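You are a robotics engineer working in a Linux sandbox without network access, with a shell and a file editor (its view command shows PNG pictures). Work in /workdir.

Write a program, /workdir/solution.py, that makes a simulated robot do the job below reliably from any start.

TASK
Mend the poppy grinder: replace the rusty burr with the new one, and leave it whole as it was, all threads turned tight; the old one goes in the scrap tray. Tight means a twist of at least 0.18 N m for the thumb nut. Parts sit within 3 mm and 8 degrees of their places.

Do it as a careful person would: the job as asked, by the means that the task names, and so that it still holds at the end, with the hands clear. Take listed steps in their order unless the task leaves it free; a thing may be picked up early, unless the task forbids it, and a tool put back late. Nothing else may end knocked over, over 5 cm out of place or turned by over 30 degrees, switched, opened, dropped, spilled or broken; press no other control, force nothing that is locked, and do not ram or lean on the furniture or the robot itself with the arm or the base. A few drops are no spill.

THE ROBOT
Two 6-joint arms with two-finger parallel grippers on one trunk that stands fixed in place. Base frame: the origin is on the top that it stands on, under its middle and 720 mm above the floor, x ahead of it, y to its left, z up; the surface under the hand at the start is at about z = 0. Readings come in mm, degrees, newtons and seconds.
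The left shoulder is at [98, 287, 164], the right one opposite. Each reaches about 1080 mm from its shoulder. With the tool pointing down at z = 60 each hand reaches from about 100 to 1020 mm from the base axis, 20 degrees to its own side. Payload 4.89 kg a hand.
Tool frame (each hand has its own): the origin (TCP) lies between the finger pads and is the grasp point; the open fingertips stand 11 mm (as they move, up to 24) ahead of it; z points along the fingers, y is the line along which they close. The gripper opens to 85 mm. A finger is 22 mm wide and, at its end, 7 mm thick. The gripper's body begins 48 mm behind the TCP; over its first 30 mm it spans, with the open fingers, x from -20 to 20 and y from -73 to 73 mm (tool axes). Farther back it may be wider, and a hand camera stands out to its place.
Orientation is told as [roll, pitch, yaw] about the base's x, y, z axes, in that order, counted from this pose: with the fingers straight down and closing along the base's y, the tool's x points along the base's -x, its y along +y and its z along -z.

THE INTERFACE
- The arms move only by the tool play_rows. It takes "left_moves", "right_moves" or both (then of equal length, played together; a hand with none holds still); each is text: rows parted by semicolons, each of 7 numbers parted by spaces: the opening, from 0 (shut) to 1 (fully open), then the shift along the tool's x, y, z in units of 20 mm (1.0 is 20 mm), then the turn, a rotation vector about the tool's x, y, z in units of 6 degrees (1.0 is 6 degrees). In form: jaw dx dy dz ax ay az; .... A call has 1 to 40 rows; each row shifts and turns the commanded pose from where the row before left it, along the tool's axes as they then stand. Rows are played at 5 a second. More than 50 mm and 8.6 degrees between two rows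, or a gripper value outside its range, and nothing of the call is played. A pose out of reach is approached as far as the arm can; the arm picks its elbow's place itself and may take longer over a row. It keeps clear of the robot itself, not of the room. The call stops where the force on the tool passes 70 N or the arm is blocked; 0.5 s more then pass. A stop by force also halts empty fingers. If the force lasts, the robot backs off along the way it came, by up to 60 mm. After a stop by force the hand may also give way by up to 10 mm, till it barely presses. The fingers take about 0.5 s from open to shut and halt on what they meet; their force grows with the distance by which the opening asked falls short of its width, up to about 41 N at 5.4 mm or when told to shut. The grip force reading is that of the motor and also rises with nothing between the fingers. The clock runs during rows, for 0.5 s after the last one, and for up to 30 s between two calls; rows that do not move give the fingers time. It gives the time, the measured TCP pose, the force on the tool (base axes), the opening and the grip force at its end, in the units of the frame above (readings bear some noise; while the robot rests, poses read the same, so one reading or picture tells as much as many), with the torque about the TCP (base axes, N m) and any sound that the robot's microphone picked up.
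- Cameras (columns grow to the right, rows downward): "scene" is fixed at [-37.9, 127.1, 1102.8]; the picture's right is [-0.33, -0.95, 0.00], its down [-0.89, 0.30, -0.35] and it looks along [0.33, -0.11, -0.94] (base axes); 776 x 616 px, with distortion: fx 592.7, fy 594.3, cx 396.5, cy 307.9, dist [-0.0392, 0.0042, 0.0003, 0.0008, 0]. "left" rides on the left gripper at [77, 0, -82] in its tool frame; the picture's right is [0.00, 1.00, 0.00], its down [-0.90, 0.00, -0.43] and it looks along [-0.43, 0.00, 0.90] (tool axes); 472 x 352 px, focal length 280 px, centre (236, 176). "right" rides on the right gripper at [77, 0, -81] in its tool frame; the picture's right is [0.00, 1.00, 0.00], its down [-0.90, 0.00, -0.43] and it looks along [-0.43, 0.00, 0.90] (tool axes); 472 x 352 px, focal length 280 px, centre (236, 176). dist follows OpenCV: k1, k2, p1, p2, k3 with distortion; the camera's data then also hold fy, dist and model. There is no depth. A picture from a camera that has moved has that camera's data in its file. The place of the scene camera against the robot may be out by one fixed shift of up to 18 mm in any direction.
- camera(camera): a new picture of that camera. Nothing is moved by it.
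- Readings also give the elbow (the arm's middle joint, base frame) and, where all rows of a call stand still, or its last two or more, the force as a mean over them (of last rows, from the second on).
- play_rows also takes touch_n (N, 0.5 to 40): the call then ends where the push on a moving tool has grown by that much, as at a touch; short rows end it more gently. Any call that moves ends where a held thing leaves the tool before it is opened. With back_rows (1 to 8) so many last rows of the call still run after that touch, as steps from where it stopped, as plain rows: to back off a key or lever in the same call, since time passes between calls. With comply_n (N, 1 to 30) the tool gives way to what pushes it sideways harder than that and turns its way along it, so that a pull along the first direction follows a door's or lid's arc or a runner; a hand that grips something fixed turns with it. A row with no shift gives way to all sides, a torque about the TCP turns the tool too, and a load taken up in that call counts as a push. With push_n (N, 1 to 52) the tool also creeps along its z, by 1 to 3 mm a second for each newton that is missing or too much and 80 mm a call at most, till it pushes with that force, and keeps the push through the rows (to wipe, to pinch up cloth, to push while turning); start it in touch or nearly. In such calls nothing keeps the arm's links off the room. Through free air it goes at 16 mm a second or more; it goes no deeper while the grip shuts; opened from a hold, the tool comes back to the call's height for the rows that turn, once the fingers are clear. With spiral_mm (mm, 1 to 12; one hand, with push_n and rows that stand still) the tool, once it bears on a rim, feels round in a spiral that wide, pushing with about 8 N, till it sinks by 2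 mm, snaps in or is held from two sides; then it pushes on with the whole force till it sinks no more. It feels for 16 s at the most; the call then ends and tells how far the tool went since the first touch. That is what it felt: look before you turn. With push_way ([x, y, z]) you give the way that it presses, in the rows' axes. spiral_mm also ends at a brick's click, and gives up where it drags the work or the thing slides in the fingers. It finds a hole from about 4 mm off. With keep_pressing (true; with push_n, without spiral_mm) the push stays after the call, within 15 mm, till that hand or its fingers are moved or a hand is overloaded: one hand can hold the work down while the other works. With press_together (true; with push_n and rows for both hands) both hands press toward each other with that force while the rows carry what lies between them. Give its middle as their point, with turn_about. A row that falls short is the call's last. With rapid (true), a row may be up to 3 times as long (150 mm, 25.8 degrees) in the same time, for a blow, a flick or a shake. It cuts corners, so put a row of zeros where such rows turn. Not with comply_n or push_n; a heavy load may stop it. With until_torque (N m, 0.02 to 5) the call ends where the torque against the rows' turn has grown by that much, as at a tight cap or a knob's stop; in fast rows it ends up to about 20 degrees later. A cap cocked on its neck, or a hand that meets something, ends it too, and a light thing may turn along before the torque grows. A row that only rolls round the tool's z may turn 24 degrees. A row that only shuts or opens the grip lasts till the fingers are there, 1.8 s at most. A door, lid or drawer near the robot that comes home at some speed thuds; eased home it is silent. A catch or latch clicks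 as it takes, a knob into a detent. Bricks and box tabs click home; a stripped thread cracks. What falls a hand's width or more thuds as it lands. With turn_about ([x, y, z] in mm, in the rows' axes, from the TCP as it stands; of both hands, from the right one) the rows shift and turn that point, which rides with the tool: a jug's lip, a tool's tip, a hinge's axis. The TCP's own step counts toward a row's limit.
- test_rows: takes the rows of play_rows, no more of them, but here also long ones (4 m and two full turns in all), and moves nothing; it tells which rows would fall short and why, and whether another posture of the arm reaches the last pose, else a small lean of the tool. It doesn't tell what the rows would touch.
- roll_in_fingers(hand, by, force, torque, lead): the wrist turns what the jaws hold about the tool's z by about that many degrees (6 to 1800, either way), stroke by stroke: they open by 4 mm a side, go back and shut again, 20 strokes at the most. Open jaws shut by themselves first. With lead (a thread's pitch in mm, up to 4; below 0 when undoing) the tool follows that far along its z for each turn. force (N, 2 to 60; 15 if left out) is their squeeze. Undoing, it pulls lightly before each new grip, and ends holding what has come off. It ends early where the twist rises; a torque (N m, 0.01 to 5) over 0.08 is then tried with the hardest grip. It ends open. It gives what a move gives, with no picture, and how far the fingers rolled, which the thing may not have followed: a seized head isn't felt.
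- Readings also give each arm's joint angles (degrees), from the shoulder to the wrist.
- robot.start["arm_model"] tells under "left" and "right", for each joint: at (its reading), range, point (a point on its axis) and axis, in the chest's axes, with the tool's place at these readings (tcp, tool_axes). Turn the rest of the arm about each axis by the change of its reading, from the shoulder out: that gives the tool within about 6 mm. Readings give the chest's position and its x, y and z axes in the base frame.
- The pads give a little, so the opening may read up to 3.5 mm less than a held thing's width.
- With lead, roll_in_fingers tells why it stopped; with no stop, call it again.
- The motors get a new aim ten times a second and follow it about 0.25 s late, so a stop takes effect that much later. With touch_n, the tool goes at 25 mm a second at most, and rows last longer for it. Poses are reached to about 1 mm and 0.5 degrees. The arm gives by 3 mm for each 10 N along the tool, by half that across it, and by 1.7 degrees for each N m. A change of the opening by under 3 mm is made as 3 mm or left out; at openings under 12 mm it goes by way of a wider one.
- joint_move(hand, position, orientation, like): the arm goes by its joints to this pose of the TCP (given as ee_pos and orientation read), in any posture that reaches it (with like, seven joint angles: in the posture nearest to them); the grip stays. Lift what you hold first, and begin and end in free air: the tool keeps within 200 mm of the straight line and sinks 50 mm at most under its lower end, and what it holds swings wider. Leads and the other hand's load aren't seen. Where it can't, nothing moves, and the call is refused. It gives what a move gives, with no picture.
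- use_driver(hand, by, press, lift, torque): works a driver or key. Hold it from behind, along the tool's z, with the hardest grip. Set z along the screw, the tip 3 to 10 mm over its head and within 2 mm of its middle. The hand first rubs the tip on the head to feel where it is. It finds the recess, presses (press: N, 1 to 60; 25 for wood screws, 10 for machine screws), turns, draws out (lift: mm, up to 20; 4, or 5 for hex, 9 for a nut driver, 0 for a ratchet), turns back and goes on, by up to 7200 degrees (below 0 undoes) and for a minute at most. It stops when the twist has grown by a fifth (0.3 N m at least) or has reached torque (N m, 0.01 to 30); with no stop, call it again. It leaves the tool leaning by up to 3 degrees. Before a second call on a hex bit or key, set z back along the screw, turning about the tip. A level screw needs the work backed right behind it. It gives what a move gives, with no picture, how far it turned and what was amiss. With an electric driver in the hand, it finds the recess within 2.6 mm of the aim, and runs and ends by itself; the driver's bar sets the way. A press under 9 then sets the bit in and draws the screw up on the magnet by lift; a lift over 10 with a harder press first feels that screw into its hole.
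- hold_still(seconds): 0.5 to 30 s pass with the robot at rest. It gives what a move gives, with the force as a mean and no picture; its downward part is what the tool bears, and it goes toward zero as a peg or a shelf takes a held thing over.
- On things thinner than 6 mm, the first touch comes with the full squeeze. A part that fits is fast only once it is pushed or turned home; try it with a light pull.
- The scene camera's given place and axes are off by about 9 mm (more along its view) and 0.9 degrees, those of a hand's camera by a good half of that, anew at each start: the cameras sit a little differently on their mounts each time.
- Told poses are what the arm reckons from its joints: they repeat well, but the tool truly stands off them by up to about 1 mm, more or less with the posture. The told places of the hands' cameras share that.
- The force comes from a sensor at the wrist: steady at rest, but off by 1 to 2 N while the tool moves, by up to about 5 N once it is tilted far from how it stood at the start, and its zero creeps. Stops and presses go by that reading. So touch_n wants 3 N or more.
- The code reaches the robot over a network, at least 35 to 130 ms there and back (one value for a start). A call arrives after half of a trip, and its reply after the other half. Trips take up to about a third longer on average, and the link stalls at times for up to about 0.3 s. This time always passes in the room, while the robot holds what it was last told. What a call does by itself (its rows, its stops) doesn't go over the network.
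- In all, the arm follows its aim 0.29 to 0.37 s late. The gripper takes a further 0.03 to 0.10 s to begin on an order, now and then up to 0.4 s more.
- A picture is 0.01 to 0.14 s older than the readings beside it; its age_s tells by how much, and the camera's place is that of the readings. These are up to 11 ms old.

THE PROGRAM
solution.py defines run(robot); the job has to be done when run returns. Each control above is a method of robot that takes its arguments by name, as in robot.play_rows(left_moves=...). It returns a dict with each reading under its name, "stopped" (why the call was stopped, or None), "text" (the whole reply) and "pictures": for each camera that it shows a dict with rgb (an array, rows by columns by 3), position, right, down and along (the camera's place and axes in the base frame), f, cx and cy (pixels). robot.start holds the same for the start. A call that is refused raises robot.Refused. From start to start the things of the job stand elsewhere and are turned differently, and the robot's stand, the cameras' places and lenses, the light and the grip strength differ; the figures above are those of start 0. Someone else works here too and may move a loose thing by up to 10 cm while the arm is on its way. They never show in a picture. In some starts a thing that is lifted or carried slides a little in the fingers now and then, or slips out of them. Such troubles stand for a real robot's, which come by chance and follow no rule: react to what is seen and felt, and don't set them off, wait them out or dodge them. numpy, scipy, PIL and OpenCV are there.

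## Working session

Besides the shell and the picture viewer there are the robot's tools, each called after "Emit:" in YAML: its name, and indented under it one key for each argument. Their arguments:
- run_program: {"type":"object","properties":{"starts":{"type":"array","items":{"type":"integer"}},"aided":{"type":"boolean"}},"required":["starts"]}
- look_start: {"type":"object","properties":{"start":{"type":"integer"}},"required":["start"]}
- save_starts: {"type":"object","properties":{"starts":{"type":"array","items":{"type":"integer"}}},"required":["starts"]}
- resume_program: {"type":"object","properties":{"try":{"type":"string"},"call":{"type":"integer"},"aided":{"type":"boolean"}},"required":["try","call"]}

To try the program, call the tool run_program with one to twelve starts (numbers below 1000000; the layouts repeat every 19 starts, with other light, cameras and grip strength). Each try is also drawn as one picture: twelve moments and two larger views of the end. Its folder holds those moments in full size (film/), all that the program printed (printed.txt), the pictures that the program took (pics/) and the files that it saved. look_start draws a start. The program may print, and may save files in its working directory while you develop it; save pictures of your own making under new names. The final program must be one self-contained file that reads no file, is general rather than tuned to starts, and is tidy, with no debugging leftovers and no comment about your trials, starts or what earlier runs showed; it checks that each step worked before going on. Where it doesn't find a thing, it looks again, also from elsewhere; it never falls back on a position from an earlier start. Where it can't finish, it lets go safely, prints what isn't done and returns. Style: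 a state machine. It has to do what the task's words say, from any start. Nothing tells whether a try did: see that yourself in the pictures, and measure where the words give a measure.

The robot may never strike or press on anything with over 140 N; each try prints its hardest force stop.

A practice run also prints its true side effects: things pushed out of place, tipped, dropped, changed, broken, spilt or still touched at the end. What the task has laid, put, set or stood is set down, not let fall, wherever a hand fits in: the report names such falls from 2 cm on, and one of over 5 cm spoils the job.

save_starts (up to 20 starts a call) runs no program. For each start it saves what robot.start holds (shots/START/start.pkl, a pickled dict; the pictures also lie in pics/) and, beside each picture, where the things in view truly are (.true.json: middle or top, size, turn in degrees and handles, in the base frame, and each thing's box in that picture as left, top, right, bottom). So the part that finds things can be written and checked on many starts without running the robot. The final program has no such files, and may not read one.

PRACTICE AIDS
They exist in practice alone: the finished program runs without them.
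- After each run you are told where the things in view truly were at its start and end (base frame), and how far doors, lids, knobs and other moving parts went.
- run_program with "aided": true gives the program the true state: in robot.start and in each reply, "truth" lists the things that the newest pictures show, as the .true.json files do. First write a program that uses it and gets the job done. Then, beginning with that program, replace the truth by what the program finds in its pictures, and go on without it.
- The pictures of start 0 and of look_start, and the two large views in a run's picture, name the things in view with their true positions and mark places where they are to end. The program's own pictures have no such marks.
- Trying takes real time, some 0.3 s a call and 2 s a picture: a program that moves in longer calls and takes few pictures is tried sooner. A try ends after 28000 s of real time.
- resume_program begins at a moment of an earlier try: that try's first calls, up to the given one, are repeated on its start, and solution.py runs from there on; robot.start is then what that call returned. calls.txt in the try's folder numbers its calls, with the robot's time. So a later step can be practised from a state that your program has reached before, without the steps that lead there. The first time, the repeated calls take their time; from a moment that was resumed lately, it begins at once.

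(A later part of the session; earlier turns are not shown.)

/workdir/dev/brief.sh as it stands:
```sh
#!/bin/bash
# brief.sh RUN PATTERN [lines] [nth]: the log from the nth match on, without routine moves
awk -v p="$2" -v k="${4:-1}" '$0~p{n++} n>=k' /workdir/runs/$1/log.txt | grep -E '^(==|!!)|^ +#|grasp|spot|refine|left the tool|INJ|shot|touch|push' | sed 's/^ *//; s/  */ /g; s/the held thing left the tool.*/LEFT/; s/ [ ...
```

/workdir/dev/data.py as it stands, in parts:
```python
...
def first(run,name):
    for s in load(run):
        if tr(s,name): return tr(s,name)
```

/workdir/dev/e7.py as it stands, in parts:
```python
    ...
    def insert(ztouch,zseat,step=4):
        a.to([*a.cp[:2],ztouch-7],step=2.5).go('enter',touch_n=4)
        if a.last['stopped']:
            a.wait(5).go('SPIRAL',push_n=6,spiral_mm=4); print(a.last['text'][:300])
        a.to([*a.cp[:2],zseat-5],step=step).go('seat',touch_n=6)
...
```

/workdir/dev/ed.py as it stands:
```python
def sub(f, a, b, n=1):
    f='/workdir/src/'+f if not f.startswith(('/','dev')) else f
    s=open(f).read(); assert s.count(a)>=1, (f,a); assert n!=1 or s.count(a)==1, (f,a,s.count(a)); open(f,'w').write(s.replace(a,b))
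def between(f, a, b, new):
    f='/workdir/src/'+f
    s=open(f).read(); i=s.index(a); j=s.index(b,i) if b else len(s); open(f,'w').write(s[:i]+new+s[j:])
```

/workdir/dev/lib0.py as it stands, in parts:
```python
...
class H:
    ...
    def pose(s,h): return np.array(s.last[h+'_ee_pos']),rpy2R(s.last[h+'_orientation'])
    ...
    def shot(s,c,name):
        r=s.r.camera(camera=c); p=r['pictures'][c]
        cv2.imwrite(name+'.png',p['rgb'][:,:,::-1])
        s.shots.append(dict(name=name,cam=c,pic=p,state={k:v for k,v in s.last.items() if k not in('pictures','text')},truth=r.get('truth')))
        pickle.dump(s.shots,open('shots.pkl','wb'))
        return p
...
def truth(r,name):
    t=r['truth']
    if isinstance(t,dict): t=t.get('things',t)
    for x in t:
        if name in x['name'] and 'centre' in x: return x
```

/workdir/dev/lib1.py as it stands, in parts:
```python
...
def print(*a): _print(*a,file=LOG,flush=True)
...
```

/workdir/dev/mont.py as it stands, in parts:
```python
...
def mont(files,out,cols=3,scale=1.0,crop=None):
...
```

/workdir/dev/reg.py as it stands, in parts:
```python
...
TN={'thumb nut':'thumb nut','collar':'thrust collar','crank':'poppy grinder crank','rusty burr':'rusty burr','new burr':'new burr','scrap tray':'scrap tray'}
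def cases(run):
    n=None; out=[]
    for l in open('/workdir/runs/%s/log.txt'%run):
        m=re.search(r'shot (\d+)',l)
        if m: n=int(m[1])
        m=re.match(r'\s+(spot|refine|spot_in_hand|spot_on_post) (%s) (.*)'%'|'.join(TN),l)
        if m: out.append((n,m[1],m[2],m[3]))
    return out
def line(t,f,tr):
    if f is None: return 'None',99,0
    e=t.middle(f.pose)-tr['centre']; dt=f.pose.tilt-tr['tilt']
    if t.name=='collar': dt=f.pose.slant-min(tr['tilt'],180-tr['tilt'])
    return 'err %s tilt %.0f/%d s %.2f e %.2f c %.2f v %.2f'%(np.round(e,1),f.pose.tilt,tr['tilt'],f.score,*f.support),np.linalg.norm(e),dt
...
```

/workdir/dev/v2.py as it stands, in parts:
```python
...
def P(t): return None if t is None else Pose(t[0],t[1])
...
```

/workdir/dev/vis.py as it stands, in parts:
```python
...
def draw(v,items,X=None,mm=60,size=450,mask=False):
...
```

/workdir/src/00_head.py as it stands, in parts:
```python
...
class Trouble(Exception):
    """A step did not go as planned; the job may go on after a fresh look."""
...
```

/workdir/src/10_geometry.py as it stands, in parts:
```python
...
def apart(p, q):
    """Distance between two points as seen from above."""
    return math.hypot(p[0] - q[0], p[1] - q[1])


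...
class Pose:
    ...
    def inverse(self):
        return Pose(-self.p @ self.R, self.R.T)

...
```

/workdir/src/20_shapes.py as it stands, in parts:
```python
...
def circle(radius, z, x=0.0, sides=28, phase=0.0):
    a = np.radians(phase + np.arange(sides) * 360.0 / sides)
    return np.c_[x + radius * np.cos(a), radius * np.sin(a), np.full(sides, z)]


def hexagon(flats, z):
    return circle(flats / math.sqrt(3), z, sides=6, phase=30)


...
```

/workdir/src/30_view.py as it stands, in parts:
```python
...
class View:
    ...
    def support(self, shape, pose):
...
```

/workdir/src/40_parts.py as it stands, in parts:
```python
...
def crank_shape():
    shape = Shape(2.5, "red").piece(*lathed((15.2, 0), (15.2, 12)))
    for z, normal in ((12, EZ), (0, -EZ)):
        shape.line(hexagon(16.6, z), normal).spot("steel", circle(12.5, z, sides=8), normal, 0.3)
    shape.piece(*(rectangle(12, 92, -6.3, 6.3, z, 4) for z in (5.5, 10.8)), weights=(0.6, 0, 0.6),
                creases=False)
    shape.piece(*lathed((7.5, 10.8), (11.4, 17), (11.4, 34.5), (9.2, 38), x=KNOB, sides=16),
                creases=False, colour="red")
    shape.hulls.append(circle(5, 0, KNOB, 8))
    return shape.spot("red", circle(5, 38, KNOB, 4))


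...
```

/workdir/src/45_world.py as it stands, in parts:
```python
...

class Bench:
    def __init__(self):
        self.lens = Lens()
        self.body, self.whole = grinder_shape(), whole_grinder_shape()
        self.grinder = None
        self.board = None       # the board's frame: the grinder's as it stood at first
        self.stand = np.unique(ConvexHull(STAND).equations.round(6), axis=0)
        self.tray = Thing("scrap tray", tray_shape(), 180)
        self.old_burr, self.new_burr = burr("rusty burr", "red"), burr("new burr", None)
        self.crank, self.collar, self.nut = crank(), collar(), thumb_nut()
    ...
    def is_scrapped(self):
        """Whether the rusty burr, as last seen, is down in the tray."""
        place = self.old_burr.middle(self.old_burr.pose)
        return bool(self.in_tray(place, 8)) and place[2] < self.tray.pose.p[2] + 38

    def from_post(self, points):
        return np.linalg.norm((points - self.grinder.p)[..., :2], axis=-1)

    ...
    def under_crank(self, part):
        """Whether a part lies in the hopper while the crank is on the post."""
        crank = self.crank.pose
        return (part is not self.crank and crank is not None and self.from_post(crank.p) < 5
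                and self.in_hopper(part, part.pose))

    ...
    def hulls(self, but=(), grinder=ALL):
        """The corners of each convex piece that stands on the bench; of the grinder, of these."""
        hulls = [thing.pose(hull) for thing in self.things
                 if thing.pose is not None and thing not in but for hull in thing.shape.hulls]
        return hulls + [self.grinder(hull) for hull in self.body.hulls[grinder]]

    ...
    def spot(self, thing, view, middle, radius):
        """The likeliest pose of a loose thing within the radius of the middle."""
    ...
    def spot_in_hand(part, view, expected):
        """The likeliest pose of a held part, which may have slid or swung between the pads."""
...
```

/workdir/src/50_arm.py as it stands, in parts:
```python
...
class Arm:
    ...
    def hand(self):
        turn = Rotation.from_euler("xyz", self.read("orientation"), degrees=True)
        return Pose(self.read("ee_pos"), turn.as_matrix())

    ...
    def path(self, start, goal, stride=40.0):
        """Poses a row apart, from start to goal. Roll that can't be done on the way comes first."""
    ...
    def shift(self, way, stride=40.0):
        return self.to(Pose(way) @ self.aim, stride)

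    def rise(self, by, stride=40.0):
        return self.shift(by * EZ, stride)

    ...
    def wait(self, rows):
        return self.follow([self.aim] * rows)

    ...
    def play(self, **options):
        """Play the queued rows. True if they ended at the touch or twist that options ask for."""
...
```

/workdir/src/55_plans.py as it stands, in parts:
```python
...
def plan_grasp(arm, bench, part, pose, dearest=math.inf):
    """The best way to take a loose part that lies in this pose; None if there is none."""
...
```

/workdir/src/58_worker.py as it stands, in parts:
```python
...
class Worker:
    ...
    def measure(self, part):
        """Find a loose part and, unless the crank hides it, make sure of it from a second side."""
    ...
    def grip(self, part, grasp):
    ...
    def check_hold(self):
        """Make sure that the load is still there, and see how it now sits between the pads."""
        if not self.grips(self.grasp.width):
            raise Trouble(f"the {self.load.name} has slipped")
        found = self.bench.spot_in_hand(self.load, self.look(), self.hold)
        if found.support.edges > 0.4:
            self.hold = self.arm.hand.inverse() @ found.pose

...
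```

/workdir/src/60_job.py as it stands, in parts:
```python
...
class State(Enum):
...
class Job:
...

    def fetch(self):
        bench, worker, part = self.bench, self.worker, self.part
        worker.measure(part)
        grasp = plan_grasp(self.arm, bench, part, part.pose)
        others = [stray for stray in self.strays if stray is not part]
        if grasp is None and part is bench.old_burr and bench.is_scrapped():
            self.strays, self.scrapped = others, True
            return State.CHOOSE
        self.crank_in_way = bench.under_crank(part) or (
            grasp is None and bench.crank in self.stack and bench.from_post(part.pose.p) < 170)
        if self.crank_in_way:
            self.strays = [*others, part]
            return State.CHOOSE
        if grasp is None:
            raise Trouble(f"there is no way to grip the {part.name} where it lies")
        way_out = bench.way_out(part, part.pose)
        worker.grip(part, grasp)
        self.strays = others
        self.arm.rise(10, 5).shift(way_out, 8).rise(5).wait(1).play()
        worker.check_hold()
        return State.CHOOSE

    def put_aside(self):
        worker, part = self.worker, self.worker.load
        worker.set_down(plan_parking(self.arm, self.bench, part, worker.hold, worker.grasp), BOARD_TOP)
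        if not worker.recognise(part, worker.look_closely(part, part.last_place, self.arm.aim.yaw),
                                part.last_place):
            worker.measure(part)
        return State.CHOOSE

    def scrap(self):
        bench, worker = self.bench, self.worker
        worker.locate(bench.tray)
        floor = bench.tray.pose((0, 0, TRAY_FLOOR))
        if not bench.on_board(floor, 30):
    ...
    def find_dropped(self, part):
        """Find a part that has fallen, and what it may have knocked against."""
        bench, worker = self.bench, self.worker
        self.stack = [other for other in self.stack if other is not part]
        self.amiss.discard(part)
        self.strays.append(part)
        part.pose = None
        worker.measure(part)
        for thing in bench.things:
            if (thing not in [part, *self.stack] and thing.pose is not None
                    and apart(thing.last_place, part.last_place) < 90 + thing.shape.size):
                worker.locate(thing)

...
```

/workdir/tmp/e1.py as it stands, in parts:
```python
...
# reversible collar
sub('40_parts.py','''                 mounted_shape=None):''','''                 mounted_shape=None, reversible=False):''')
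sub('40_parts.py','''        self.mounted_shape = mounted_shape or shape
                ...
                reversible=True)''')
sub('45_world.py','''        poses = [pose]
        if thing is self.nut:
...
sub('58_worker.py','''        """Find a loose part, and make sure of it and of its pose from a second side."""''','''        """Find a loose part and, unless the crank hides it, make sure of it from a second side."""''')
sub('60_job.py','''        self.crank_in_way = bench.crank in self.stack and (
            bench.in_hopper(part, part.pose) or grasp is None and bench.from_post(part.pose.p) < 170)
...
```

```bash
cd /workdir && python3 - <<'E'
import sys; sys.path.insert(0,'dev')
from ed import *
between('60_job.py','    def fetch(self):','    def put_aside','''    def fetch(self):
        bench, worker, part = self.bench, self.worker, self.part
        worker.measure(part)
        grasp = plan_grasp(self.arm, bench, part, part.pose)
        if grasp is None and part is bench.old_burr and bench.is_scrapped():
            self.strays, self.scrapped = all_but(self.strays, part), True
            return State.CHOOSE
        self.crank_in_way = bench.under_crank(part) or (
            grasp is None and bench.crank in self.stack and bench.from_post(part.pose.p) < 170)
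        if self.crank_in_way:
            self.fetch_first(part)
            return State.CHOOSE
        if grasp is None:
            self.fetch_first(part, *self.neighbours(part)[:1])
            raise Trouble(f"there is no way to grip the {part.name} where it lies")
        way_out = bench.way_out(part, part.pose)
        worker.grip(part, grasp)
        self.strays = all_but(self.strays, part)
        self.arm.rise(10, 5).shift(way_out, 8).rise(5).wait(1).play()
        worker.check_hold()
        return State.CHOOSE

    def fetch_first(self, *parts):
        self.strays = [*all_but(self.strays, *parts), *parts]

    def neighbours(self, part):
        """The loose parts that may keep the fingers from this one, the nearest first."""
        def gap(other):
            return apart(other.last_place, part.last_place) - (other.shape.size + part.shape.size) / 2

        loose = all_but(self.wanted + [self.bench.old_burr] * (not self.scrapped), part, *self.stack)
        return sorted((other for other in loose if other.pose is not None and gap(other) < 50), key=gap)

''')
sub('60_job.py','''        self.stack = [other for other in self.stack if other is not part]
        self.amiss.discard(part)
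        self.strays.append(part)
''','''        self.stack = all_but(self.stack, part)
        self.amiss.discard(part)
        self.fetch_first(part)
''')
sub('60_job.py','''        for thing in bench.things:
            if (thing not in [part, *self.stack] and thing.pose is not None
                    and apart(thing.last_place, part.last_place) < 90 + thing.shape.size):
''','''        for thing in all_but(bench.things, part, *self.stack):
            if thing.pose is not None and apart(thing.last_place, part.last_place) < 90 + thing.shape.size:
''')
sub('45_world.py','''class Bench:
''','''def all_but(things, *exceptions):
    return [thing for thing in things if thing not in exceptions]


class Bench:
''')
sub('45_world.py','''        hulls = [thing.pose(hull) for thing in self.things
                 if thing.pose is not None and thing not in but for hull in thing.shape.hulls]
''','''        hulls = [thing.pose(hull) for thing in all_but(self.things, *but)
                 if thing.pose is not None for hull in thing.shape.hulls]
''')
E
python3 dev/mock.py | grep -E "^Done|^Not|  t " ; dev/build.sh dev/wrap.py
```

```text
Done: the new burr is in, the thumb nut is tightened to 0.28 N m and the rusty burr is in the scrap tray.
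  t 326 calls 143 shots 50 twist 158 cpu 2.7 {'rusty burr': [-125.0, 158.0, 16.0], 'crank': [0.0, -0.0, 77.0], 'collar': [-0.0, 0.0, 89.0], 'thumb nut': [0.0, 0.0, 102.0], 'new burr': [-0.0, 0.0, 39.0]} 0
Done: the new burr is in, the thumb nut is tightened to 0.28 N m and the rusty burr is in the scrap tray.
  t 305 calls 131 shots 45 twist 158 cpu 2.3 {'rusty burr': [-155.0, 170.0, 16.0], 'crank': [0.0, -0.0, 77.0], 'collar': [-0.0, 0.0, 89.0], 'thumb nut': [0.0, 0.0, 102.0], 'new burr': [-0.0, -0.0, 39.0]} 0
Done: the new burr is in, the thumb nut is tightened to 0.28 N m and the rusty burr is in the scrap tray.
  t 306 calls 131 shots 45 twist 158 cpu 2.3 {'rusty burr': [-211.0, 105.0, 16.0], 'crank': [-0.0, 0.0, 77.0], 'collar': [-0.0, -0.0, 89.0], 'thumb nut': [0.0, 0.0, 102.0], 'new burr': [-0.0, -0.0, 39.0]} 0
Done: the new burr is in, the thumb nut is tightened to 0.28 N m and the rusty burr is in the scrap tray.
  t 309 calls 131 shots 45 twist 158 cpu 2.4 {'rusty burr': [-210.0, 116.0, 16.0], 'crank': [-0.0, -0.0, 77.0], 'collar': [0.0, 0.0, 89.0], 'thumb nut': [0.0, 0.0, 102.0], 'new burr': [0.0, 0.0, 39.0]} 0
2277 solution.py
```

Emit:
run_program:
  starts: [200,201,202,203,204,205,206,207,208,209,210,211]

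```text
start 200: the program ran to its end; ended at 456 s after 238 calls; force stops 0; side effects: none; picture: runs/015_start200/film.png
truly, at the start (base frame, mm): new burr middle [356.0, 327.0, 37.0], turned 142.0 degrees; poppy grinder crank middle [293.0, 114.0, 96.0], turned -90.0 degrees; thrust collar middle [293.0, 156.0, 95.0], turned -90.0 degrees; thumb nut middle [293.0, 156.0, 110.0], turned -90.0 degrees; rusty burr middle [293.0, 156.0, 64.0], turned -90.0 degrees; scrap tray top [463.0, 311.0, 16.0], turned -90.0 degrees; scrap tray middle [463.0, 311.0, 23.0], turned -90.0 degrees; poppy grinder middle [288.0, 156.0, 62.0], turned -90.0 degrees; poppy grinder board middle [368.0, 156.0, 6.0], turned -90.0 degrees
truly, at the end (base frame, mm): new burr middle [293.0, 156.0, 63.0], turned -151.0 degrees; poppy grinder crank middle [292.0, 115.0, 96.0], turned -91.0 degrees; thrust collar middle [293.0, 156.0, 95.0], turned 82.0 degrees; thumb nut middle [293.0, 156.0, 110.0], turned -30.0 degrees; rusty burr middle [463.0, 310.0, 41.0], turned -90.0 degrees; scrap tray top [463.0, 311.0, 16.0], turned -90.0 degrees; poppy grinder middle [288.0, 156.0, 62.0], turned -90.0 degrees; poppy grinder board middle [368.0, 156.0, 6.0], turned -90.0 degrees; scrap tray middle [463.0, 311.0, 23.0], turned -90.0 degrees
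PUT_ASIDE: stopped in row 9 (right hand): the held thing left the tool; the commanded pose is now the measured one
MOUNT: stopped in row 5 (right hand): the held thing left the tool; the commanded pose is now the measured one
Done: the new burr is in, the thumb nut is tightened to 0.28 N m and the rusty burr is in the scrap tray.
cpu 12

start 201: the program ran to its end; ended at 400 s after 186 calls; force stops 0; side effects: none; picture: runs/015_start201/film.png
truly, at the start (base frame, mm): new burr middle [231.0, 289.0, 37.0], turned 61.0 degrees; poppy grinder crank middle [288.0, 112.0, 96.0], turned -87.0 degrees; thrust collar middle [285.0, 154.0, 95.0], turned -87.0 degrees; thumb nut middle [285.0, 154.0, 110.0], turned -87.0 degrees; rusty burr middle [285.0, 154.0, 64.0], turned -87.0 degrees; scrap tray top [403.0, 316.0, 16.0], turned -113.0 degrees; poppy grinder board middle [360.0, 158.0, 6.0], turned -87.0 degrees; poppy grinder middle [280.0, 153.0, 62.0], turned -87.0 degrees; scrap tray middle [403.0, 316.0, 23.0], turned -113.0 degrees
truly, at the end (base frame, mm): new burr middle [285.0, 154.0, 63.0], turned 153.0 degrees; poppy grinder crank middle [287.0, 113.0, 96.0], turned -87.0 degrees; thrust collar middle [285.0, 154.0, 95.0], turned -24.0 degrees; thumb nut middle [285.0, 154.0, 110.0], turned -29.0 degrees; rusty burr middle [402.0, 316.0, 41.0], turned -90.0 degrees; scrap tray top [403.0, 316.0, 16.0], turned -113.0 degrees; poppy grinder middle [280.0, 154.0, 62.0], turned -87.0 degrees; poppy grinder board middle [360.0, 158.0, 6.0], turned -87.0 degrees; scrap tray middle [403.0, 316.0, 23.0], turned -113.0 degrees
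Done: the new burr is in, the thumb nut is tightened to 0.28 N m and the rusty burr is in the scrap tray.
cpu 9

start 202: the program ran to its end; ended at 417 s after 206 calls; force stops 0; side effects: none; picture: runs/015_start202/film.png
truly, at the start (base frame, mm): new burr middle [292.0, 236.0, 31.0], turned 4.0 degrees; poppy grinder crank middle [207.0, -38.0, 96.0], turned -94.0 degrees; thrust collar middle [210.0, 3.0, 95.0], turned -94.0 degrees; thumb nut middle [210.0, 3.0, 110.0], turned -94.0 degrees; rusty burr middle [210.0, 3.0, 64.0], turned -94.0 degrees; scrap tray top [391.0, 145.0, 16.0], turned -94.0 degrees; scrap tray middle [391.0, 145.0, 23.0], turned -94.0 degrees; poppy grinder leaflet middle [429.0, -486.0, 133.0], turned -85.0 degrees
truly, at the end (base frame, mm): new burr middle [210.0, 4.0, 63.0], turned 26.0 degrees; poppy grinder crank middle [206.0, -38.0, 96.0], turned -95.0 degrees; thrust collar middle [210.0, 4.0, 95.0], turned -30.0 degrees; thumb nut middle [210.0, 3.0, 110.0], turned 16.0 degrees; rusty burr middle [391.0, 143.0, 41.0], turned -90.0 degrees; scrap tray top [391.0, 146.0, 16.0], turned -94.0 degrees; poppy grinder middle [205.0, 4.0, 62.0], turned -94.0 degrees; poppy grinder board middle [285.0, -2.0, 6.0], turned -94.0 degrees; scrap tray middle [391.0, 146.0, 23.0], turned -94.0 degrees
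Done: the new burr is in, the thumb nut is tightened to 0.28 N m and the rusty burr is in the scrap tray.
cpu 10

start 203: the program ran to its end; ended at 390 s after 187 calls; force stops 0; side effects: none; picture: runs/015_start203/film.png
truly, at the start (base frame, mm): new burr middle [226.0, 310.0, 37.0], turned -10.0 degrees; poppy grinder crank middle [212.0, 54.0, 96.0], turned -87.0 degrees; thrust collar middle [210.0, 96.0, 95.0], turned -87.0 degrees; thumb nut middle [210.0, 96.0, 110.0], turned -87.0 degrees; rusty burr middle [210.0, 96.0, 64.0], turned -87.0 degrees; scrap tray top [372.0, 259.0, 16.0], turned -87.0 degrees; poppy grinder board middle [285.0, 100.0, 6.0], turned -87.0 degrees; poppy grinder middle [205.0, 96.0, 62.0], turned -87.0 degrees; scrap tray middle [372.0, 259.0, 23.0], turned -87.0 degrees
truly, at the end (base frame, mm): new burr middle [209.0, 96.0, 63.0], turned -27.0 degrees; poppy grinder crank middle [212.0, 55.0, 96.0], turned -87.0 degrees; thrust collar middle [210.0, 96.0, 95.0], turned -24.0 degrees; thumb nut middle [209.0, 96.0, 110.0], turned -26.0 degrees; rusty burr middle [370.0, 259.0, 41.0], turned -90.0 degrees; scrap tray top [372.0, 259.0, 16.0], turned -87.0 degrees; poppy grinder middle [204.0, 95.0, 62.0], turned -87.0 degrees; poppy grinder board middle [285.0, 99.0, 6.0], turned -87.0 degrees; scrap tray middle [372.0, 259.0, 23.0], turned -87.0 degrees
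Done: the new burr is in, the thumb nut is tightened to 0.28 N m and the rusty burr is in the scrap tray.
cpu 10

start 204: the program ran to its end; ended at 379 s after 184 calls; force stops 0; side effects: none; picture: runs/015_start204/film.png
truly, at the start (base frame, mm): new burr middle [132.0, 184.0, 37.0], turned -67.0 degrees; poppy grinder crank middle [157.0, -6.0, 96.0], turned -93.0 degrees; thrust collar middle [159.0, 36.0, 95.0], turned -93.0 degrees; thumb nut middle [159.0, 36.0, 110.0], turned -93.0 degrees; rusty burr middle [159.0, 36.0, 64.0], turned -93.0 degrees; scrap tray top [276.0, 249.0, 16.0], turned -14.0 degrees; poppy grinder board middle [234.0, 32.0, 6.0], turned -93.0 degrees; poppy grinder middle [154.0, 36.0, 62.0], turned -93.0 degrees; scrap tray middle [276.0, 249.0, 23.0], turned -14.0 degrees
truly, at the end (base frame, mm): new burr middle [158.0, 37.0, 63.0], turned -94.0 degrees; poppy grinder crank middle [155.0, -5.0, 96.0], turned -95.0 degrees; thumb nut middle [158.0, 36.0, 110.0], turned -10.0 degrees; rusty burr middle [275.0, 242.0, 41.0], turned -90.0 degrees; scrap tray top [277.0, 250.0, 16.0], turned -14.0 degrees; poppy grinder middle [153.0, 37.0, 62.0], turned -93.0 degrees; poppy grinder board middle [234.0, 33.0, 6.0], turned -93.0 degrees; scrap tray middle [277.0, 250.0, 23.0], turned -14.0 degrees
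Done: the new burr is in, the thumb nut is tightened to 0.28 N m and the rusty burr is in the scrap tray.
cpu 9

start 205: the program ran to its end; ended at 378 s after 181 calls; force stops 0; side effects: none; picture: runs/015_start205/film.png
truly, at the start (base frame, mm): new burr middle [285.0, 187.0, 37.0], turned -168.0 degrees; poppy grinder crank middle [265.0, 34.0, 96.0], turned -91.0 degrees; thrust collar middle [266.0, 76.0, 95.0], turned -91.0 degrees; thumb nut middle [266.0, 75.0, 110.0], turned -91.0 degrees; rusty burr middle [266.0, 75.0, 64.0], turned -91.0 degrees; scrap tray top [437.0, 229.0, 16.0], turned -91.0 degrees; scrap tray middle [437.0, 229.0, 23.0], turned -91.0 degrees; poppy grinder board middle [341.0, 75.0, 6.0], turned -91.0 degrees; poppy grinder middle [261.0, 75.0, 62.0], turned -91.0 degrees
truly, at the end (base frame, mm): new burr middle [266.0, 75.0, 63.0], turned -91.0 degrees; poppy grinder crank middle [264.0, 33.0, 96.0], turned -92.0 degrees; thrust collar middle [266.0, 75.0, 95.0], turned -22.0 degrees; thumb nut middle [266.0, 75.0, 110.0], turned -27.0 degrees; rusty burr middle [437.0, 227.0, 41.0], turned -90.0 degrees; scrap tray top [437.0, 228.0, 16.0], turned -91.0 degrees; poppy grinder middle [261.0, 75.0, 62.0], turned -91.0 degrees; poppy grinder board middle [341.0, 74.0, 6.0], turned -91.0 degrees; scrap tray middle [437.0, 228.0, 23.0], turned -91.0 degrees
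Done: the new burr is in, the thumb nut is tightened to 0.28 N m and the rusty burr is in the scrap tray.
cpu 9

start 206: the program ran to its end; ended at 490 s after 243 calls; force stops 0; side effects: none; picture: runs/015_start206/film.png
truly, at the start (base frame, mm): poppy grinder crank middle [223.0, -6.0, 96.0], turned -96.0 degrees; thrust collar middle [227.0, 36.0, 95.0], turned -96.0 degrees; thumb nut middle [227.0, 36.0, 110.0], turned -96.0 degrees; rusty burr middle [227.0, 36.0, 64.0], turned -96.0 degrees; scrap tray top [347.0, 234.0, 16.0], turned -149.0 degrees; poppy grinder board middle [302.0, 27.0, 6.0], turned -96.0 degrees; poppy grinder middle [222.0, 36.0, 62.0], turned -96.0 degrees; scrap tray middle [347.0, 234.0, 23.0], turned -149.0 degrees
truly, at the end (base frame, mm): new burr middle [227.0, 36.0, 63.0], turned -96.0 degrees; poppy grinder crank middle [222.0, -5.0, 96.0], turned -98.0 degrees; thrust collar middle [227.0, 36.0, 95.0], turned -82.0 degrees; thumb nut middle [227.0, 36.0, 110.0], turned -52.0 degrees; rusty burr middle [343.0, 225.0, 41.0], turned -90.0 degrees; scrap tray top [347.0, 234.0, 16.0], turned -149.0 degrees; poppy grinder middle [222.0, 36.0, 62.0], turned -96.0 degrees; poppy grinder board middle [302.0, 27.0, 6.0], turned -96.0 degrees; scrap tray middle [347.0, 234.0, 23.0], turned -149.0 degrees
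PUT_ASIDE: there is no firm ground for the crank there
PUT_ASIDE: there is no firm ground for the crank there
PUT_ASIDE: there is no firm ground for the crank there
PUT_ASIDE: there is no firm ground for the crank there
PUT_ASIDE: there is no firm ground for the crank there
PUT_ASIDE: there is no firm ground for the crank there
PUT_ASIDE: there is no firm ground for the crank there
PUT_ASIDE: there is no firm ground for the crank there
Done: the new burr is in, the thumb nut is tightened to 0.28 N m and the rusty burr is in the scrap tray.
cpu 16

start 207: the program ran to its end; ended at 427 s after 210 calls; force stops 0; side effects: none; picture: runs/015_start207/film.png
truly, at the start (base frame, mm): new burr middle [208.0, -65.0, 37.0], turned -105.0 degrees; poppy grinder crank middle [260.0, 20.0, 96.0], turned -96.0 degrees; thumb nut middle [264.0, 61.0, 110.0], turned -96.0 degrees; rusty burr middle [264.0, 61.0, 64.0], turned -96.0 degrees; scrap tray middle [404.0, 265.0, 23.0], turned 114.0 degrees; poppy grinder board middle [339.0, 53.0, 6.0], turned -96.0 degrees
truly, at the end (base frame, mm): new burr middle [264.0, 62.0, 63.0], turned -37.0 degrees; poppy grinder crank middle [259.0, 20.0, 96.0], turned -98.0 degrees; thumb nut middle [264.0, 61.0, 110.0], turned -21.0 degrees; rusty burr middle [403.0, 255.0, 41.0], turned -90.0 degrees; scrap tray top [404.0, 265.0, 16.0], turned 114.0 degrees; poppy grinder middle [259.0, 62.0, 62.0], turned -96.0 degrees; poppy grinder board middle [339.0, 53.0, 6.0], turned -96.0 degrees; scrap tray middle [404.0, 265.0, 23.0], turned 114.0 degrees
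MOUNT: stopped in row 4 (right hand): the held thing left the tool; the commanded pose is now the measured one
Done: the new burr is in, the thumb nut is tightened to 0.28 N m and the rusty burr is in the scrap tray.
cpu 15

start 208: the program ran to its end; ended at 394 s after 185 calls; force stops 0; side effects: none; picture: runs/015_start208/film.png
truly, at the start (base frame, mm): new burr middle [241.0, 217.0, 37.0], turned -170.0 degrees; poppy grinder crank middle [200.0, -11.0, 96.0], turned -85.0 degrees; thrust collar middle [197.0, 30.0, 95.0], turned -85.0 degrees; thumb nut middle [197.0, 30.0, 110.0], turned -85.0 degrees; rusty burr middle [197.0, 30.0, 64.0], turned -85.0 degrees; scrap tray top [327.0, 160.0, 16.0], turned -86.0 degrees; scrap tray middle [327.0, 160.0, 23.0], turned -86.0 degrees; poppy grinder board middle [272.0, 36.0, 6.0], turned -85.0 degrees
truly, at the end (base frame, mm): new burr middle [197.0, 30.0, 63.0], turned -146.0 degrees; poppy grinder crank middle [199.0, -11.0, 96.0], turned -87.0 degrees; thrust collar middle [197.0, 30.0, 95.0], turned -24.0 degrees; thumb nut middle [197.0, 30.0, 110.0], turned -41.0 degrees; rusty burr middle [327.0, 159.0, 41.0], turned -90.0 degrees; scrap tray top [327.0, 160.0, 16.0], turned -86.0 degrees; poppy grinder middle [192.0, 29.0, 62.0], turned -85.0 degrees; poppy grinder board middle [272.0, 36.0, 6.0], turned -85.0 degrees; scrap tray middle [327.0, 160.0, 23.0], turned -86.0 degrees
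Done: the new burr is in, the thumb nut is tightened to 0.28 N m and the rusty burr is in the scrap tray.
cpu 9

start 209: the program ran to its end; ended at 488 s after 243 calls; force stops 0; side effects: none; picture: runs/015_start209/film.png
truly, at the start (base frame, mm): new burr middle [327.0, 272.0, 31.0], turned -41.0 degrees; poppy grinder crank middle [237.0, -1.0, 96.0], turned -94.0 degrees; thumb nut middle [240.0, 40.0, 110.0], turned -94.0 degrees; rusty burr middle [240.0, 40.0, 64.0], turned -94.0 degrees; scrap tray top [406.0, 154.0, 16.0], turned 101.0 degrees; scrap tray middle [406.0, 154.0, 23.0], turned 101.0 degrees; poppy grinder board middle [314.0, 35.0, 6.0], turned -94.0 degrees; poppy grinder middle [235.0, 41.0, 62.0], turned -94.0 degrees
truly, at the end (base frame, mm): new burr middle [239.0, 41.0, 63.0], turned -154.0 degrees; poppy grinder crank middle [236.0, 0.0, 96.0], turned -95.0 degrees; thumb nut middle [239.0, 40.0, 110.0], turned -3.0 degrees; rusty burr middle [406.0, 154.0, 41.0], turned -90.0 degrees; scrap tray top [406.0, 154.0, 16.0], turned 101.0 degrees; poppy grinder middle [234.0, 41.0, 62.0], turned -94.0 degrees; poppy grinder board middle [314.0, 36.0, 6.0], turned -94.0 degrees; scrap tray middle [406.0, 154.0, 23.0], turned 101.0 degrees
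PUT_ASIDE: there is no firm ground for the crank there
PUT_ASIDE: there is no firm ground for the crank there
PUT_ASIDE: there is no firm ground for the crank there
PUT_ASIDE: stopped in row 8 (right hand): the held thing left the tool; the commanded pose is now the measured one
Done: the new burr is in, the thumb nut is tightened to 0.28 N m and the rusty burr is in the scrap tray.
cpu 17

start 210: the program ran to its end; ended at 519 s after 283 calls; force stops 0; side effects: none; picture: runs/015_start210/film.png
truly, at the start (base frame, mm): new burr middle [259.0, -15.0, 37.0], turned -25.0 degrees; poppy grinder crank middle [303.0, 54.0, 96.0], turned -97.0 degrees; thrust collar middle [308.0, 96.0, 95.0], turned -97.0 degrees; thumb nut middle [308.0, 96.0, 110.0], turned -97.0 degrees; rusty burr middle [308.0, 96.0, 64.0], turned -97.0 degrees; scrap tray top [495.0, 230.0, 16.0], turned -97.0 degrees; poppy grinder board middle [382.0, 87.0, 6.0], turned -97.0 degrees; scrap tray middle [495.0, 230.0, 23.0], turned -97.0 degrees; poppy grinder middle [303.0, 96.0, 62.0], turned -97.0 degrees
truly, at the end (base frame, mm): new burr middle [308.0, 96.0, 64.0], turned 83.0 degrees; poppy grinder crank middle [481.0, 271.0, 44.0], turned -17.0 degrees; thrust collar middle [492.0, 71.0, 19.0], turned -146.0 degrees; thumb nut middle [419.0, 81.0, 20.0], turned 139.0 degrees; rusty burr middle [493.0, 230.0, 41.0], turned -129.0 degrees; scrap tray top [495.0, 230.0, 16.0], turned -97.0 degrees; scrap tray middle [495.0, 230.0, 23.0], turned -97.0 degrees; poppy grinder board middle [382.0, 87.0, 6.0], turned -97.0 degrees; poppy grinder middle [303.0, 96.0, 62.0], turned -97.0 degrees
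PUT_ASIDE: there is no firm ground for the crank there
PUT_ASIDE: there is no firm ground for the crank there
PUT_ASIDE: there is no firm ground for the crank there
PUT_ASIDE: there is no firm ground for the crank there
PUT_ASIDE: there is no firm ground for the crank there
PUT_ASIDE: there is no firm ground for the crank there
PUT_ASIDE: there is no firm ground for the crank there
PUT_ASIDE: there is no firm ground for the crank there
PUT_ASIDE: there is no firm ground for the crank there
SCRAP: there is no firm ground for the rusty burr there
FETCH: there is no way to grip the crank where it lies
FETCH: there is no way to grip the crank where it lies
FETCH: there is no way to grip the crank where it lies
FETCH: there is no way to grip the crank where it lies
FETCH: there is no way to grip the crank where it lies
FETCH: there is no way to grip the crank where it lies
FETCH: there is no way to grip the crank where it lies
FETCH: there is no way to grip the crank where it lies
FETCH: there is no way to grip the crank where it lies
FETCH: there is no way to grip the crank where it lies
FETCH: there is no way to grip the crank where it lies
FETCH: there is no way to grip the crank where it lies
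FETCH: there is no way to grip the crank where it lies
FETCH: there is no way to grip the crank where it lies
FETCH: there is no way to grip the crank where it lies
FETCH: there is no way to grip the crank where it lies
FETCH: there is no way to grip the crank where it lies
FETCH: there is no way to grip the crank where it lies
FETCH: there is no way to grip the crank where it lies
FETCH: there is no way to grip the crank where it lies
Not done: the crank is not in its place; the collar is not in its place; the thumb nut is not in its place; the thumb nut is not tightened.
cpu 67

start 211: the program ran to its end; ended at 418 s after 192 calls; force stops 0; side effects: none; picture: runs/015_start211/film.png
truly, at the start (base frame, mm): new burr middle [302.0, 216.0, 37.0], turned 63.0 degrees; poppy grinder crank middle [227.0, -31.0, 96.0], turned -97.0 degrees; thrust collar middle [232.0, 10.0, 95.0], turned -97.0 degrees; thumb nut middle [232.0, 10.0, 110.0], turned -97.0 degrees; rusty burr middle [232.0, 10.0, 64.0], turned -97.0 degrees; scrap tray top [420.0, 144.0, 16.0], turned -97.0 degrees; poppy grinder board middle [307.0, 1.0, 6.0], turned -97.0 degrees; scrap tray middle [420.0, 144.0, 23.0], turned -97.0 degrees; poppy grinder middle [228.0, 11.0, 62.0], turned -97.0 degrees
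truly, at the end (base frame, mm): new burr middle [232.0, 11.0, 63.0], turned 143.0 degrees; poppy grinder crank middle [227.0, -30.0, 96.0], turned -97.0 degrees; thrust collar middle [232.0, 11.0, 95.0], turned -78.0 degrees; thumb nut middle [232.0, 10.0, 110.0], turned -17.0 degrees; rusty burr middle [420.0, 142.0, 41.0], turned -90.0 degrees; scrap tray top [420.0, 144.0, 16.0], turned -97.0 degrees; poppy grinder middle [227.0, 11.0, 62.0], turned -97.0 degrees; poppy grinder board middle [307.0, 1.0, 6.0], turned -97.0 degrees; scrap tray middle [420.0, 144.0, 23.0], turned -97.0 degrees
Done: the new burr is in, the thumb nut is tightened to 0.28 N m and the rusty burr is in the scrap tray.
cpu 9
```

```bash
cd /workdir && for s in 206 209; do dev/brief.sh 015_start$s "== take_off crank" 16; echo; done; dev/brief.sh 015_start210 "== take_off crank" 70 | grep -v "^==" | cut -c1-130
```

```text
== take_off crank
[14] spot_on_post crank 227.0 35.0 80.2 yaw -96.0 tilt 5.7 s 0.82 e 0.70 c 0.99 v 0.85
61 139.9 r7 227.8 35.2 101.9 | -0.1 -0.1 83.9 | F 0.6 -0.1 0.6 | Tz 0.02 | g 50.4 touch_n=7 
[15] spot_in_hand crank 227.3 34.5 125.6 yaw -96.4 tilt 4.9 s 0.57 e 0.64 c 0.48 v 0.67
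== put_aside crank
[16] spot_in_hand crank 407.4 -48.3 46.1 yaw 179.5 tilt 16.4 s 0.61 e 0.55 c 0.83 v 0.73
68 150.6 r8 405.7 -49.0 41.3 | -0.2 0.2 0.1 | F 0.8 -0.1 0.6 | Tz 0.01 | g 31.2 touch_n=4 
!! PUT_ASIDE: there is no firm ground for the crank there
== recover crank
69 152.3 r5 406.0 -48.9 65.6 | -0.2 0.0 0.1 | F 0.6 0.2 -0.7 | Tz 0.0 | g 31.2 touch_n=20 
== put_aside crank
[17] spot_in_hand crank 419.3 83.0 65.1 yaw 179.2 tilt 16.1 s 0.61 e 0.49 c 0.78 v 0.72
73 158.8 r8 418.0 83.4 40.9 | 0.1 0.2 0.0 | F 0.3 -0.2 0.3 | Tz 0.01 | g 31.2 touch_n=4 
!! PUT_ASIDE: there is no firm ground for the crank there
== recover crank
74 160.5 r5 417.8 83.0 65.6 | 0.1 0.1 0.0 | F 0.7 -0.2 -0.5 | Tz 0.0 | g 31.2 touch_n=20 

== take_off crank
[14] spot_on_post crank 238.9 40.8 78.5 yaw -94.4 tilt 2.5 s 0.79 e 0.67 c 0.96 v 0.84
62 146.0 r7 238.6 41.1 102.3 | -0.2 0.2 85.7 | F 0.2 0.0 0.5 | Tz 0.01 | g 50.0 touch_n=7 
[15] spot_in_hand crank 238.3 40.7 125.6 yaw -94.0 tilt 3.9 s 0.55 e 0.63 c 0.46 v 0.66
== put_aside crank
[16] spot_in_hand crank 417.7 -64.5 45.6 yaw -179.5 tilt 11.6 s 0.57 e 0.55 c 0.72 v 0.70
69 156.8 r8 416.8 -64.6 35.9 | -0.1 0.0 0.1 | F 1.0 0.8 2.2 | Tz 0.0 | g 31.2 touch_n=4 
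!! PUT_ASIDE: there is no firm ground for the crank there
== recover crank
70 158.6 r5 416.8 -64.7 59.6 | -0.1 0.0 0.2 | F 0.5 -0.6 -1.6 | Tz -0.02 | g 31.2 touch_n=20 
== put_aside crank
[17] spot_in_hand crank 310.1 164.0 66.1 yaw -178.8 tilt 19.4 s 0.52 e 0.41 c 0.80 v 0.70
74 166.3 r8 309.0 163.4 39.1 | -0.1 0.0 0.2 | F 0.5 0.0 -0.9 | Tz 0.02 | g 31.2 touch_n=4 
!! PUT_ASIDE: there is no firm ground for the crank there
== recover crank
75 168.0 r5 309.1 163.2 64.1 | -0.1 0.0 0.2 | F 0.2 -0.8 -0.5 | Tz -0.01 | g 31.2 touch_n=20 

[14] spot_on_post crank 307.8 95.0 79.3 yaw -96.8 tilt 1.9 s 0.80 e 0.67 c 0.99 v 0.86
61 143.2 r7 308.1 95.5 102.2 | 0.0 0.1 83.1 | F -0.4 -0.1 0.5 | Tz -0.01 | g 50.5 touch_n=7 
[15] spot_in_hand crank 307.4 95.1 125.4 yaw -96.7 tilt 2.8 s 0.67 e 0.65 c 0.73 v 0.67
[16] spot_in_hand crank 486.7 10.0 42.4 yaw -179.6 tilt 14.0 s 0.59 e 0.58 c 0.75 v 0.73
68 154.4 r8 484.9 10.2 39.5 | -0.4 0.0 0.2 | F 0.3 -0.1 1.3 | Tz 0.0 | g 31.3 touch_n=4 
!! PUT_ASIDE: there is no firm ground for the crank there
69 156.2 r5 485.1 10.1 63.1 | -0.4 -0.1 0.2 | F -0.6 -0.2 -0.9 | Tz -0.02 | g 31.3 touch_n=20 
[17] spot_in_hand crank 499.1 130.4 60.7 yaw -179.4 tilt 17.5 s 0.55 e 0.48 c 0.77 v 0.76
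73 162.8 r8 497.0 130.5 44.7 | -0.4 -0.2 0.2 | F -0.6 0.1 0.0 | Tz 0.0 | g 31.3 touch_n=4 
!! PUT_ASIDE: there is no firm ground for the crank there
74 164.6 r5 497.2 130.4 69.3 | -0.4 -0.2 0.2 | F -0.6 -1.0 -1.1 | Tz -0.02 | g 31.3 touch_n=20 
[18] spot_in_hand crank 403.2 214.4 66.6 yaw -179.6 tilt 17.4 s 0.60 e 0.49 c 0.77 v 0.74
78 170.9 r8 401.1 215.0 44.0 | -0.4 -0.2 0.2 | F -0.8 -0.3 -0.5 | Tz -0.01 | g 31.3 touch_n=4 
!! PUT_ASIDE: there is no firm ground for the crank there
79 172.6 r5 401.2 214.8 69.3 | -0.4 -0.2 0.2 | F -0.6 -0.2 -1.0 | Tz -0.01 | g 31.3 touch_n=20 
[19] spot_in_hand crank 474.8 -49.1 67.1 yaw -179.4 tilt 17.3 s 0.59 e 0.48 c 0.77 v 0.75
83 180.3 r8 472.6 -49.0 44.4 | -0.4 -0.2 0.2 | F -0.2 -0.6 0.0 | Tz 0.0 | g 31.3 touch_n=4 
!! PUT_ASIDE: there is no firm ground for the crank there
84 182.1 r5 472.2 -49.1 69.3 | -0.4 -0.2 0.2 | F -0.1 -0.2 -0.8 | Tz -0.01 | g 31.3 touch_n=20 
[20] spot_in_hand crank 343.1 -73.5 66.3 yaw -179.3 tilt 17.0 s 0.61 e 0.50 c 0.78 v 0.74
88 188.8 r8 340.9 -73.2 44.1 | -0.4 -0.2 0.2 | F 0.1 -0.5 -0.1 | Tz 0.0 | g 31.3 touch_n=4 
!! PUT_ASIDE: there is no firm ground for the crank there
89 190.6 r5 340.8 -73.3 68.9 | -0.4 -0.2 0.2 | F -0.5 -0.4 -1.5 | Tz -0.02 | g 31.3 touch_n=20 
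[21] spot_in_hand crank 389.8 273.9 55.3 yaw -179.5 tilt 15.8 s 0.46 e 0.32 c 0.88 v 0.78
93 199.0 r8 376.5 274.9 43.5 | -0.3 0.0 0.2 | F -0.1 -0.5 0.1 | Tz -0.01 | g 31.3 touch_n=4 
!! PUT_ASIDE: there is no firm ground for the crank there
94 200.8 r5 376.6 275.0 69.0 | -0.3 0.0 0.2 | F -0.7 -0.2 -0.8 | Tz -0.03 | g 31.3 touch_n=20 
[22] spot_in_hand crank 391.9 -12.6 74.2 yaw -179.4 tilt 28.8 s 0.47 e 0.34 c 0.79 v 0.70
98 209.9 r8 388.2 -13.1 44.2 | -0.2 0.0 0.2 | F -0.3 -0.7 0.0 | Tz 0.0 | g 31.3 touch_n=4 
!! PUT_ASIDE: there is no firm ground for the crank there
99 211.7 r5 387.8 -13.3 69.0 | -0.2 0.0 0.2 | F -0.1 -0.3 -1.3 | Tz -0.02 | g 31.3 touch_n=20 
[23] spot_in_hand crank 524.1 46.8 67.7 yaw -179.1 tilt 24.8 s 0.41 e 0.28 c 0.74 v 0.68
103 219.2 r8 520.3 46.9 43.4 | -0.2 0.0 0.2 | F -0.1 -1.0 0.1 | Tz 0.0 | g 31.3 touch_n=4 
!! PUT_ASIDE: there is no firm ground for the crank there
104 220.9 r5 520.1 46.7 68.1 | -0.2 0.0 0.2 | F -0.1 -0.2 -0.9 | Tz -0.01 | g 31.3 touch_n=20 
[24] spot_in_hand crank 386.1 -109.4 64.1 yaw 0.3 tilt 24.6 s 0.47 e 0.35 c 0.78 v 0.70
108 232.9 r8 389.3 -109.5 43.4 | 0.4 -0.1 -180.0 | F -0.4 0.2 0.0 | Tz 0.0 | g 31.3 touch_n=4 
!! PUT_ASIDE: there is no firm ground for the crank there
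109 234.7 r5 389.0 -109.6 69.0 | 0.4 -0.1 -180.0 | F 0.1 -0.7 -1.0 | Tz -0.02 | g 31.3 touch_n=20 
[25] spot_in_hand crank 421.7 250.8 65.9 yaw 0.0 tilt 28.7 s 0.43 e 0.29 c 0.77 v 0.71
113 247.6 r8 425.8 250.8 51.1 | 0.2 0.2 -180.0 | F -0.6 -0.1 -0.2 | Tz -0.02 | g 31.3 touch_n=4 the force on the tool changed by a
[26] spot crank 427.5 250.7 37.0 yaw -2.8 tilt 10.6 s 0.78 e 0.78 c 1.00 v 1.00
119 261.1 r7 307.7 95.2 102.8 | 0.0 0.1 53.1 | F -0.3 -0.8 0.6 | Tz 0.01 | g 36.3 touch_n=7 
[27] spot_in_hand rusty burr 307.8 95.2 124.2 yaw -96.9 tilt 0.8 s 0.75 e 0.60 c 0.99 v 0.66
[28] spot scrap tray 492.6 230.0 12.0 yaw 83.6 tilt 0.0 s 0.78 e 0.66 c 0.96 v 0.76
[29] spot_in_hand rusty burr 499.1 238.9 47.1 yaw -89.9 tilt 12.2 s 0.59 e 0.44 c 0.98 v 0.64
128 272.8 r8 493.5 229.7 99.1 | 0.3 -0.3 60.1 | F 0.3 -1.6 1.8 | Tz -0.03 | g 16.1 touch_n=4 the force on the tool changed by as m
!! SCRAP: there is no firm ground for the rusty burr there
```

```bash
cd /workdir && cat > tmp/i1.py <<'E'
import sys; sys.path.insert(0,'dev')
from reg import *
ims=[]
for a in sys.argv[1:]:
    run,*ns=a.split(',')
    for n in ns:
        b,v=shot(run,int(n)); t={t.name:t for t in b.things}[v.d['load']]
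        f=b.spot_in_hand(t,v,P(v.d['hold'])); ims.append(draw(v,[(t.shape,f.pose)],None,size=470)); print(run,n,round(f.pose.tilt),np.round(f.support,2))
mont(ims,'tmp/o.png',3)
E
python3 tmp/i1.py 015_start206,15,16 015_start210,16,22,25,29
```

```text
015_start206 15 5 [0.64 0.48 0.67]
015_start206 16 16 [0.55 0.83 0.73]
015_start210 16 14 [0.58 0.75 0.73]
015_start210 22 29 [0.34 0.79 0.7 ]
015_start210 25 29 [0.29 0.77 0.71]
015_start210 29 12 [0.44 0.98 0.64]
```

View /workdir/tmp/o.png

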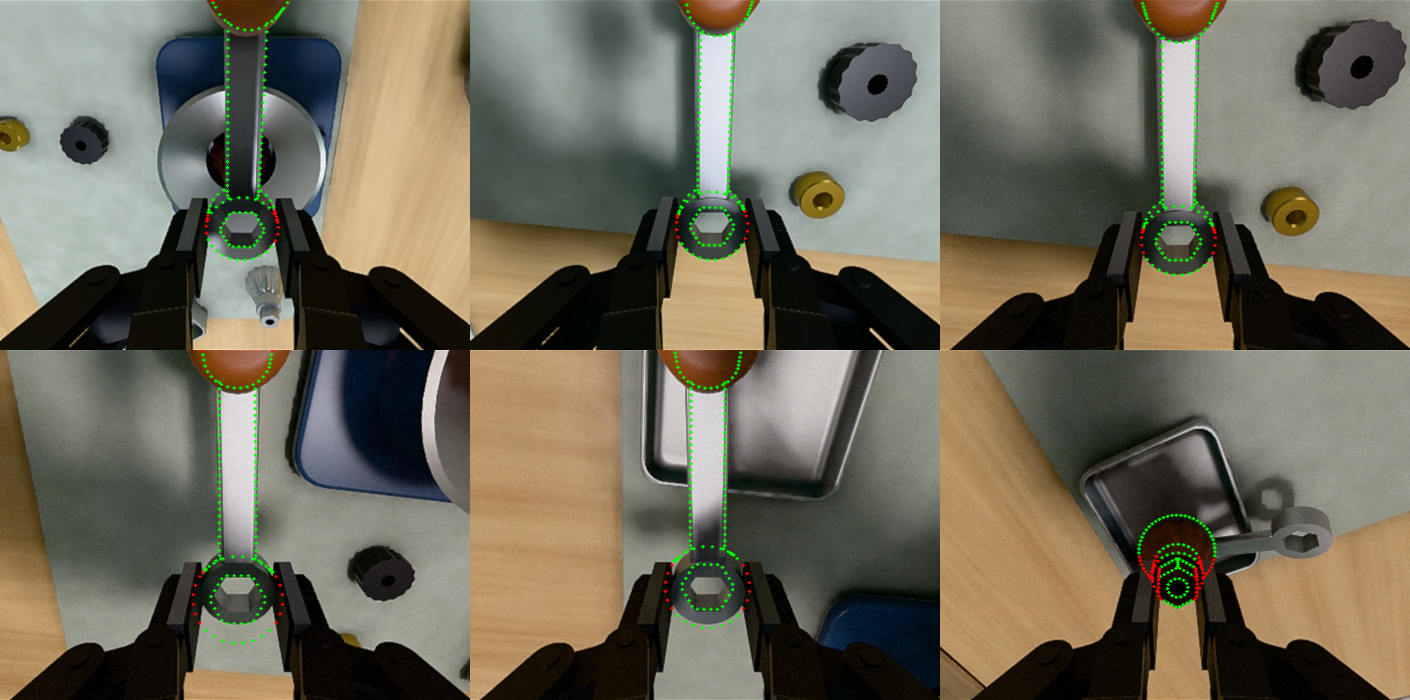

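```bash
cd /workdir && python3 - <<'E'
import sys; sys.path.insert(0,'dev')
from ed import *
sub('40_parts.py','''        shape.line(hexagon(16.6, z), normal).spot("steel", circle(12.5, z, sides=8), normal, 0.3)
''','''        shape.line(hexagon(16.6, z), normal)
''')
E
cat > tmp/i2.py <<'E'
"""chain the in-hand fits over runs; report holds that leave the grasp's by much"""
import sys; sys.path.insert(0,'dev')
from reg import *
import collections
st=collections.defaultdict(list)
for run in sorted(os.path.basename(d) for p in sys.argv[1:] for d in glob.glob('/workdir/runs/'+p)):
    hold=None
    for n,kind,name,rest in cases(run):
        if kind!='spot_in_hand': continue
        b,v=shot(run,n); t={t.name:t for t in b.things}[name]
        if v.d['state'] in('fetch','take_off','unscrew'): hold=first=P(v.d['hold'])
        f=b.spot_in_hand(t,v,hold)
        if f.support.edges>.4: hold=v.hand.inverse()@f.pose
        if first.tilt>1: continue
        tr=v.truth.get(TN[name]); st[name].append(f.support.edges)
        if hold.tilt>7 or f.support.edges<.42: print(run,n,name,v.d['state'],'tilt %.0f'%hold.tilt,tr and tr['tilt'],np.round(f.support,2),(hold.p-first.p).round(1))
for k,a in st.items(): print(k,len(a),np.percentile(a,[0,5,50]).round(2))
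E
(python3 tmp/i2.py '015_*' '012_*' > tmp/c.txt & python3 tmp/i2.py '013_*' '014_*' > tmp/d.txt; wait); cat tmp/c.txt tmp/d.txt
```

```text
012_start103 43 collar fetch tilt 8 180 [0.57 0.98 0.68] [-1.6 -0.   0.6]
012_start103 44 collar mount tilt 7 172 [0.63 0.98 0.69] [-1.9 -0.  -1.7]
015_start206 42 crank fetch tilt 0 None [0.19 0.83 0.67] [0. 0. 0.]
015_start206 43 crank mount tilt 0 None [0.2  0.56 0.96] [0. 0. 0.]
015_start210 29 rusty burr scrap tilt 12 None [0.44 0.98 0.64] [10.   0.1 -2.1]
015_start210 30 rusty burr put_aside tilt 20 None [0.59 0.93 0.62] [16.6  0.1 -0.4]
thumb nut 78 [0.46 0.53 0.62]
collar 78 [0.56 0.62 0.69]
rusty burr 50 [0.44 0.56 0.64]
new burr 45 [0.49 0.55 0.68]
crank 38 [0.19 0.56 0.71]
013_start116 12 collar put_aside tilt 8 6 [0.66 0.99 0.78] [1.5 0.4 0. ]
014_start114 125 thumb nut mount tilt 49 50 [0.6  0.99 0.87] [-4.3 -0.  -4.3]
014_start114 126 thumb nut put_aside tilt 38 39 [0.61 0.99 0.86] [-8.  -0.2 -4.3]
014_start114 127 thumb nut put_aside tilt 38 41 [0.62 0.93 0.86] [-8.3 -0.  -4. ]
014_start114 128 thumb nut put_aside tilt 37 39 [0.58 0.99 0.84] [-7.7 -0.1 -4.5]
thumb nut 82 [0.43 0.49 0.6 ]
collar 105 [0.49 0.59 0.68]
rusty burr 34 [0.49 0.6  0.64]
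new burr 42 [0.51 0.53 0.65]
crank 64 [0.63 0.67 0.73]
```

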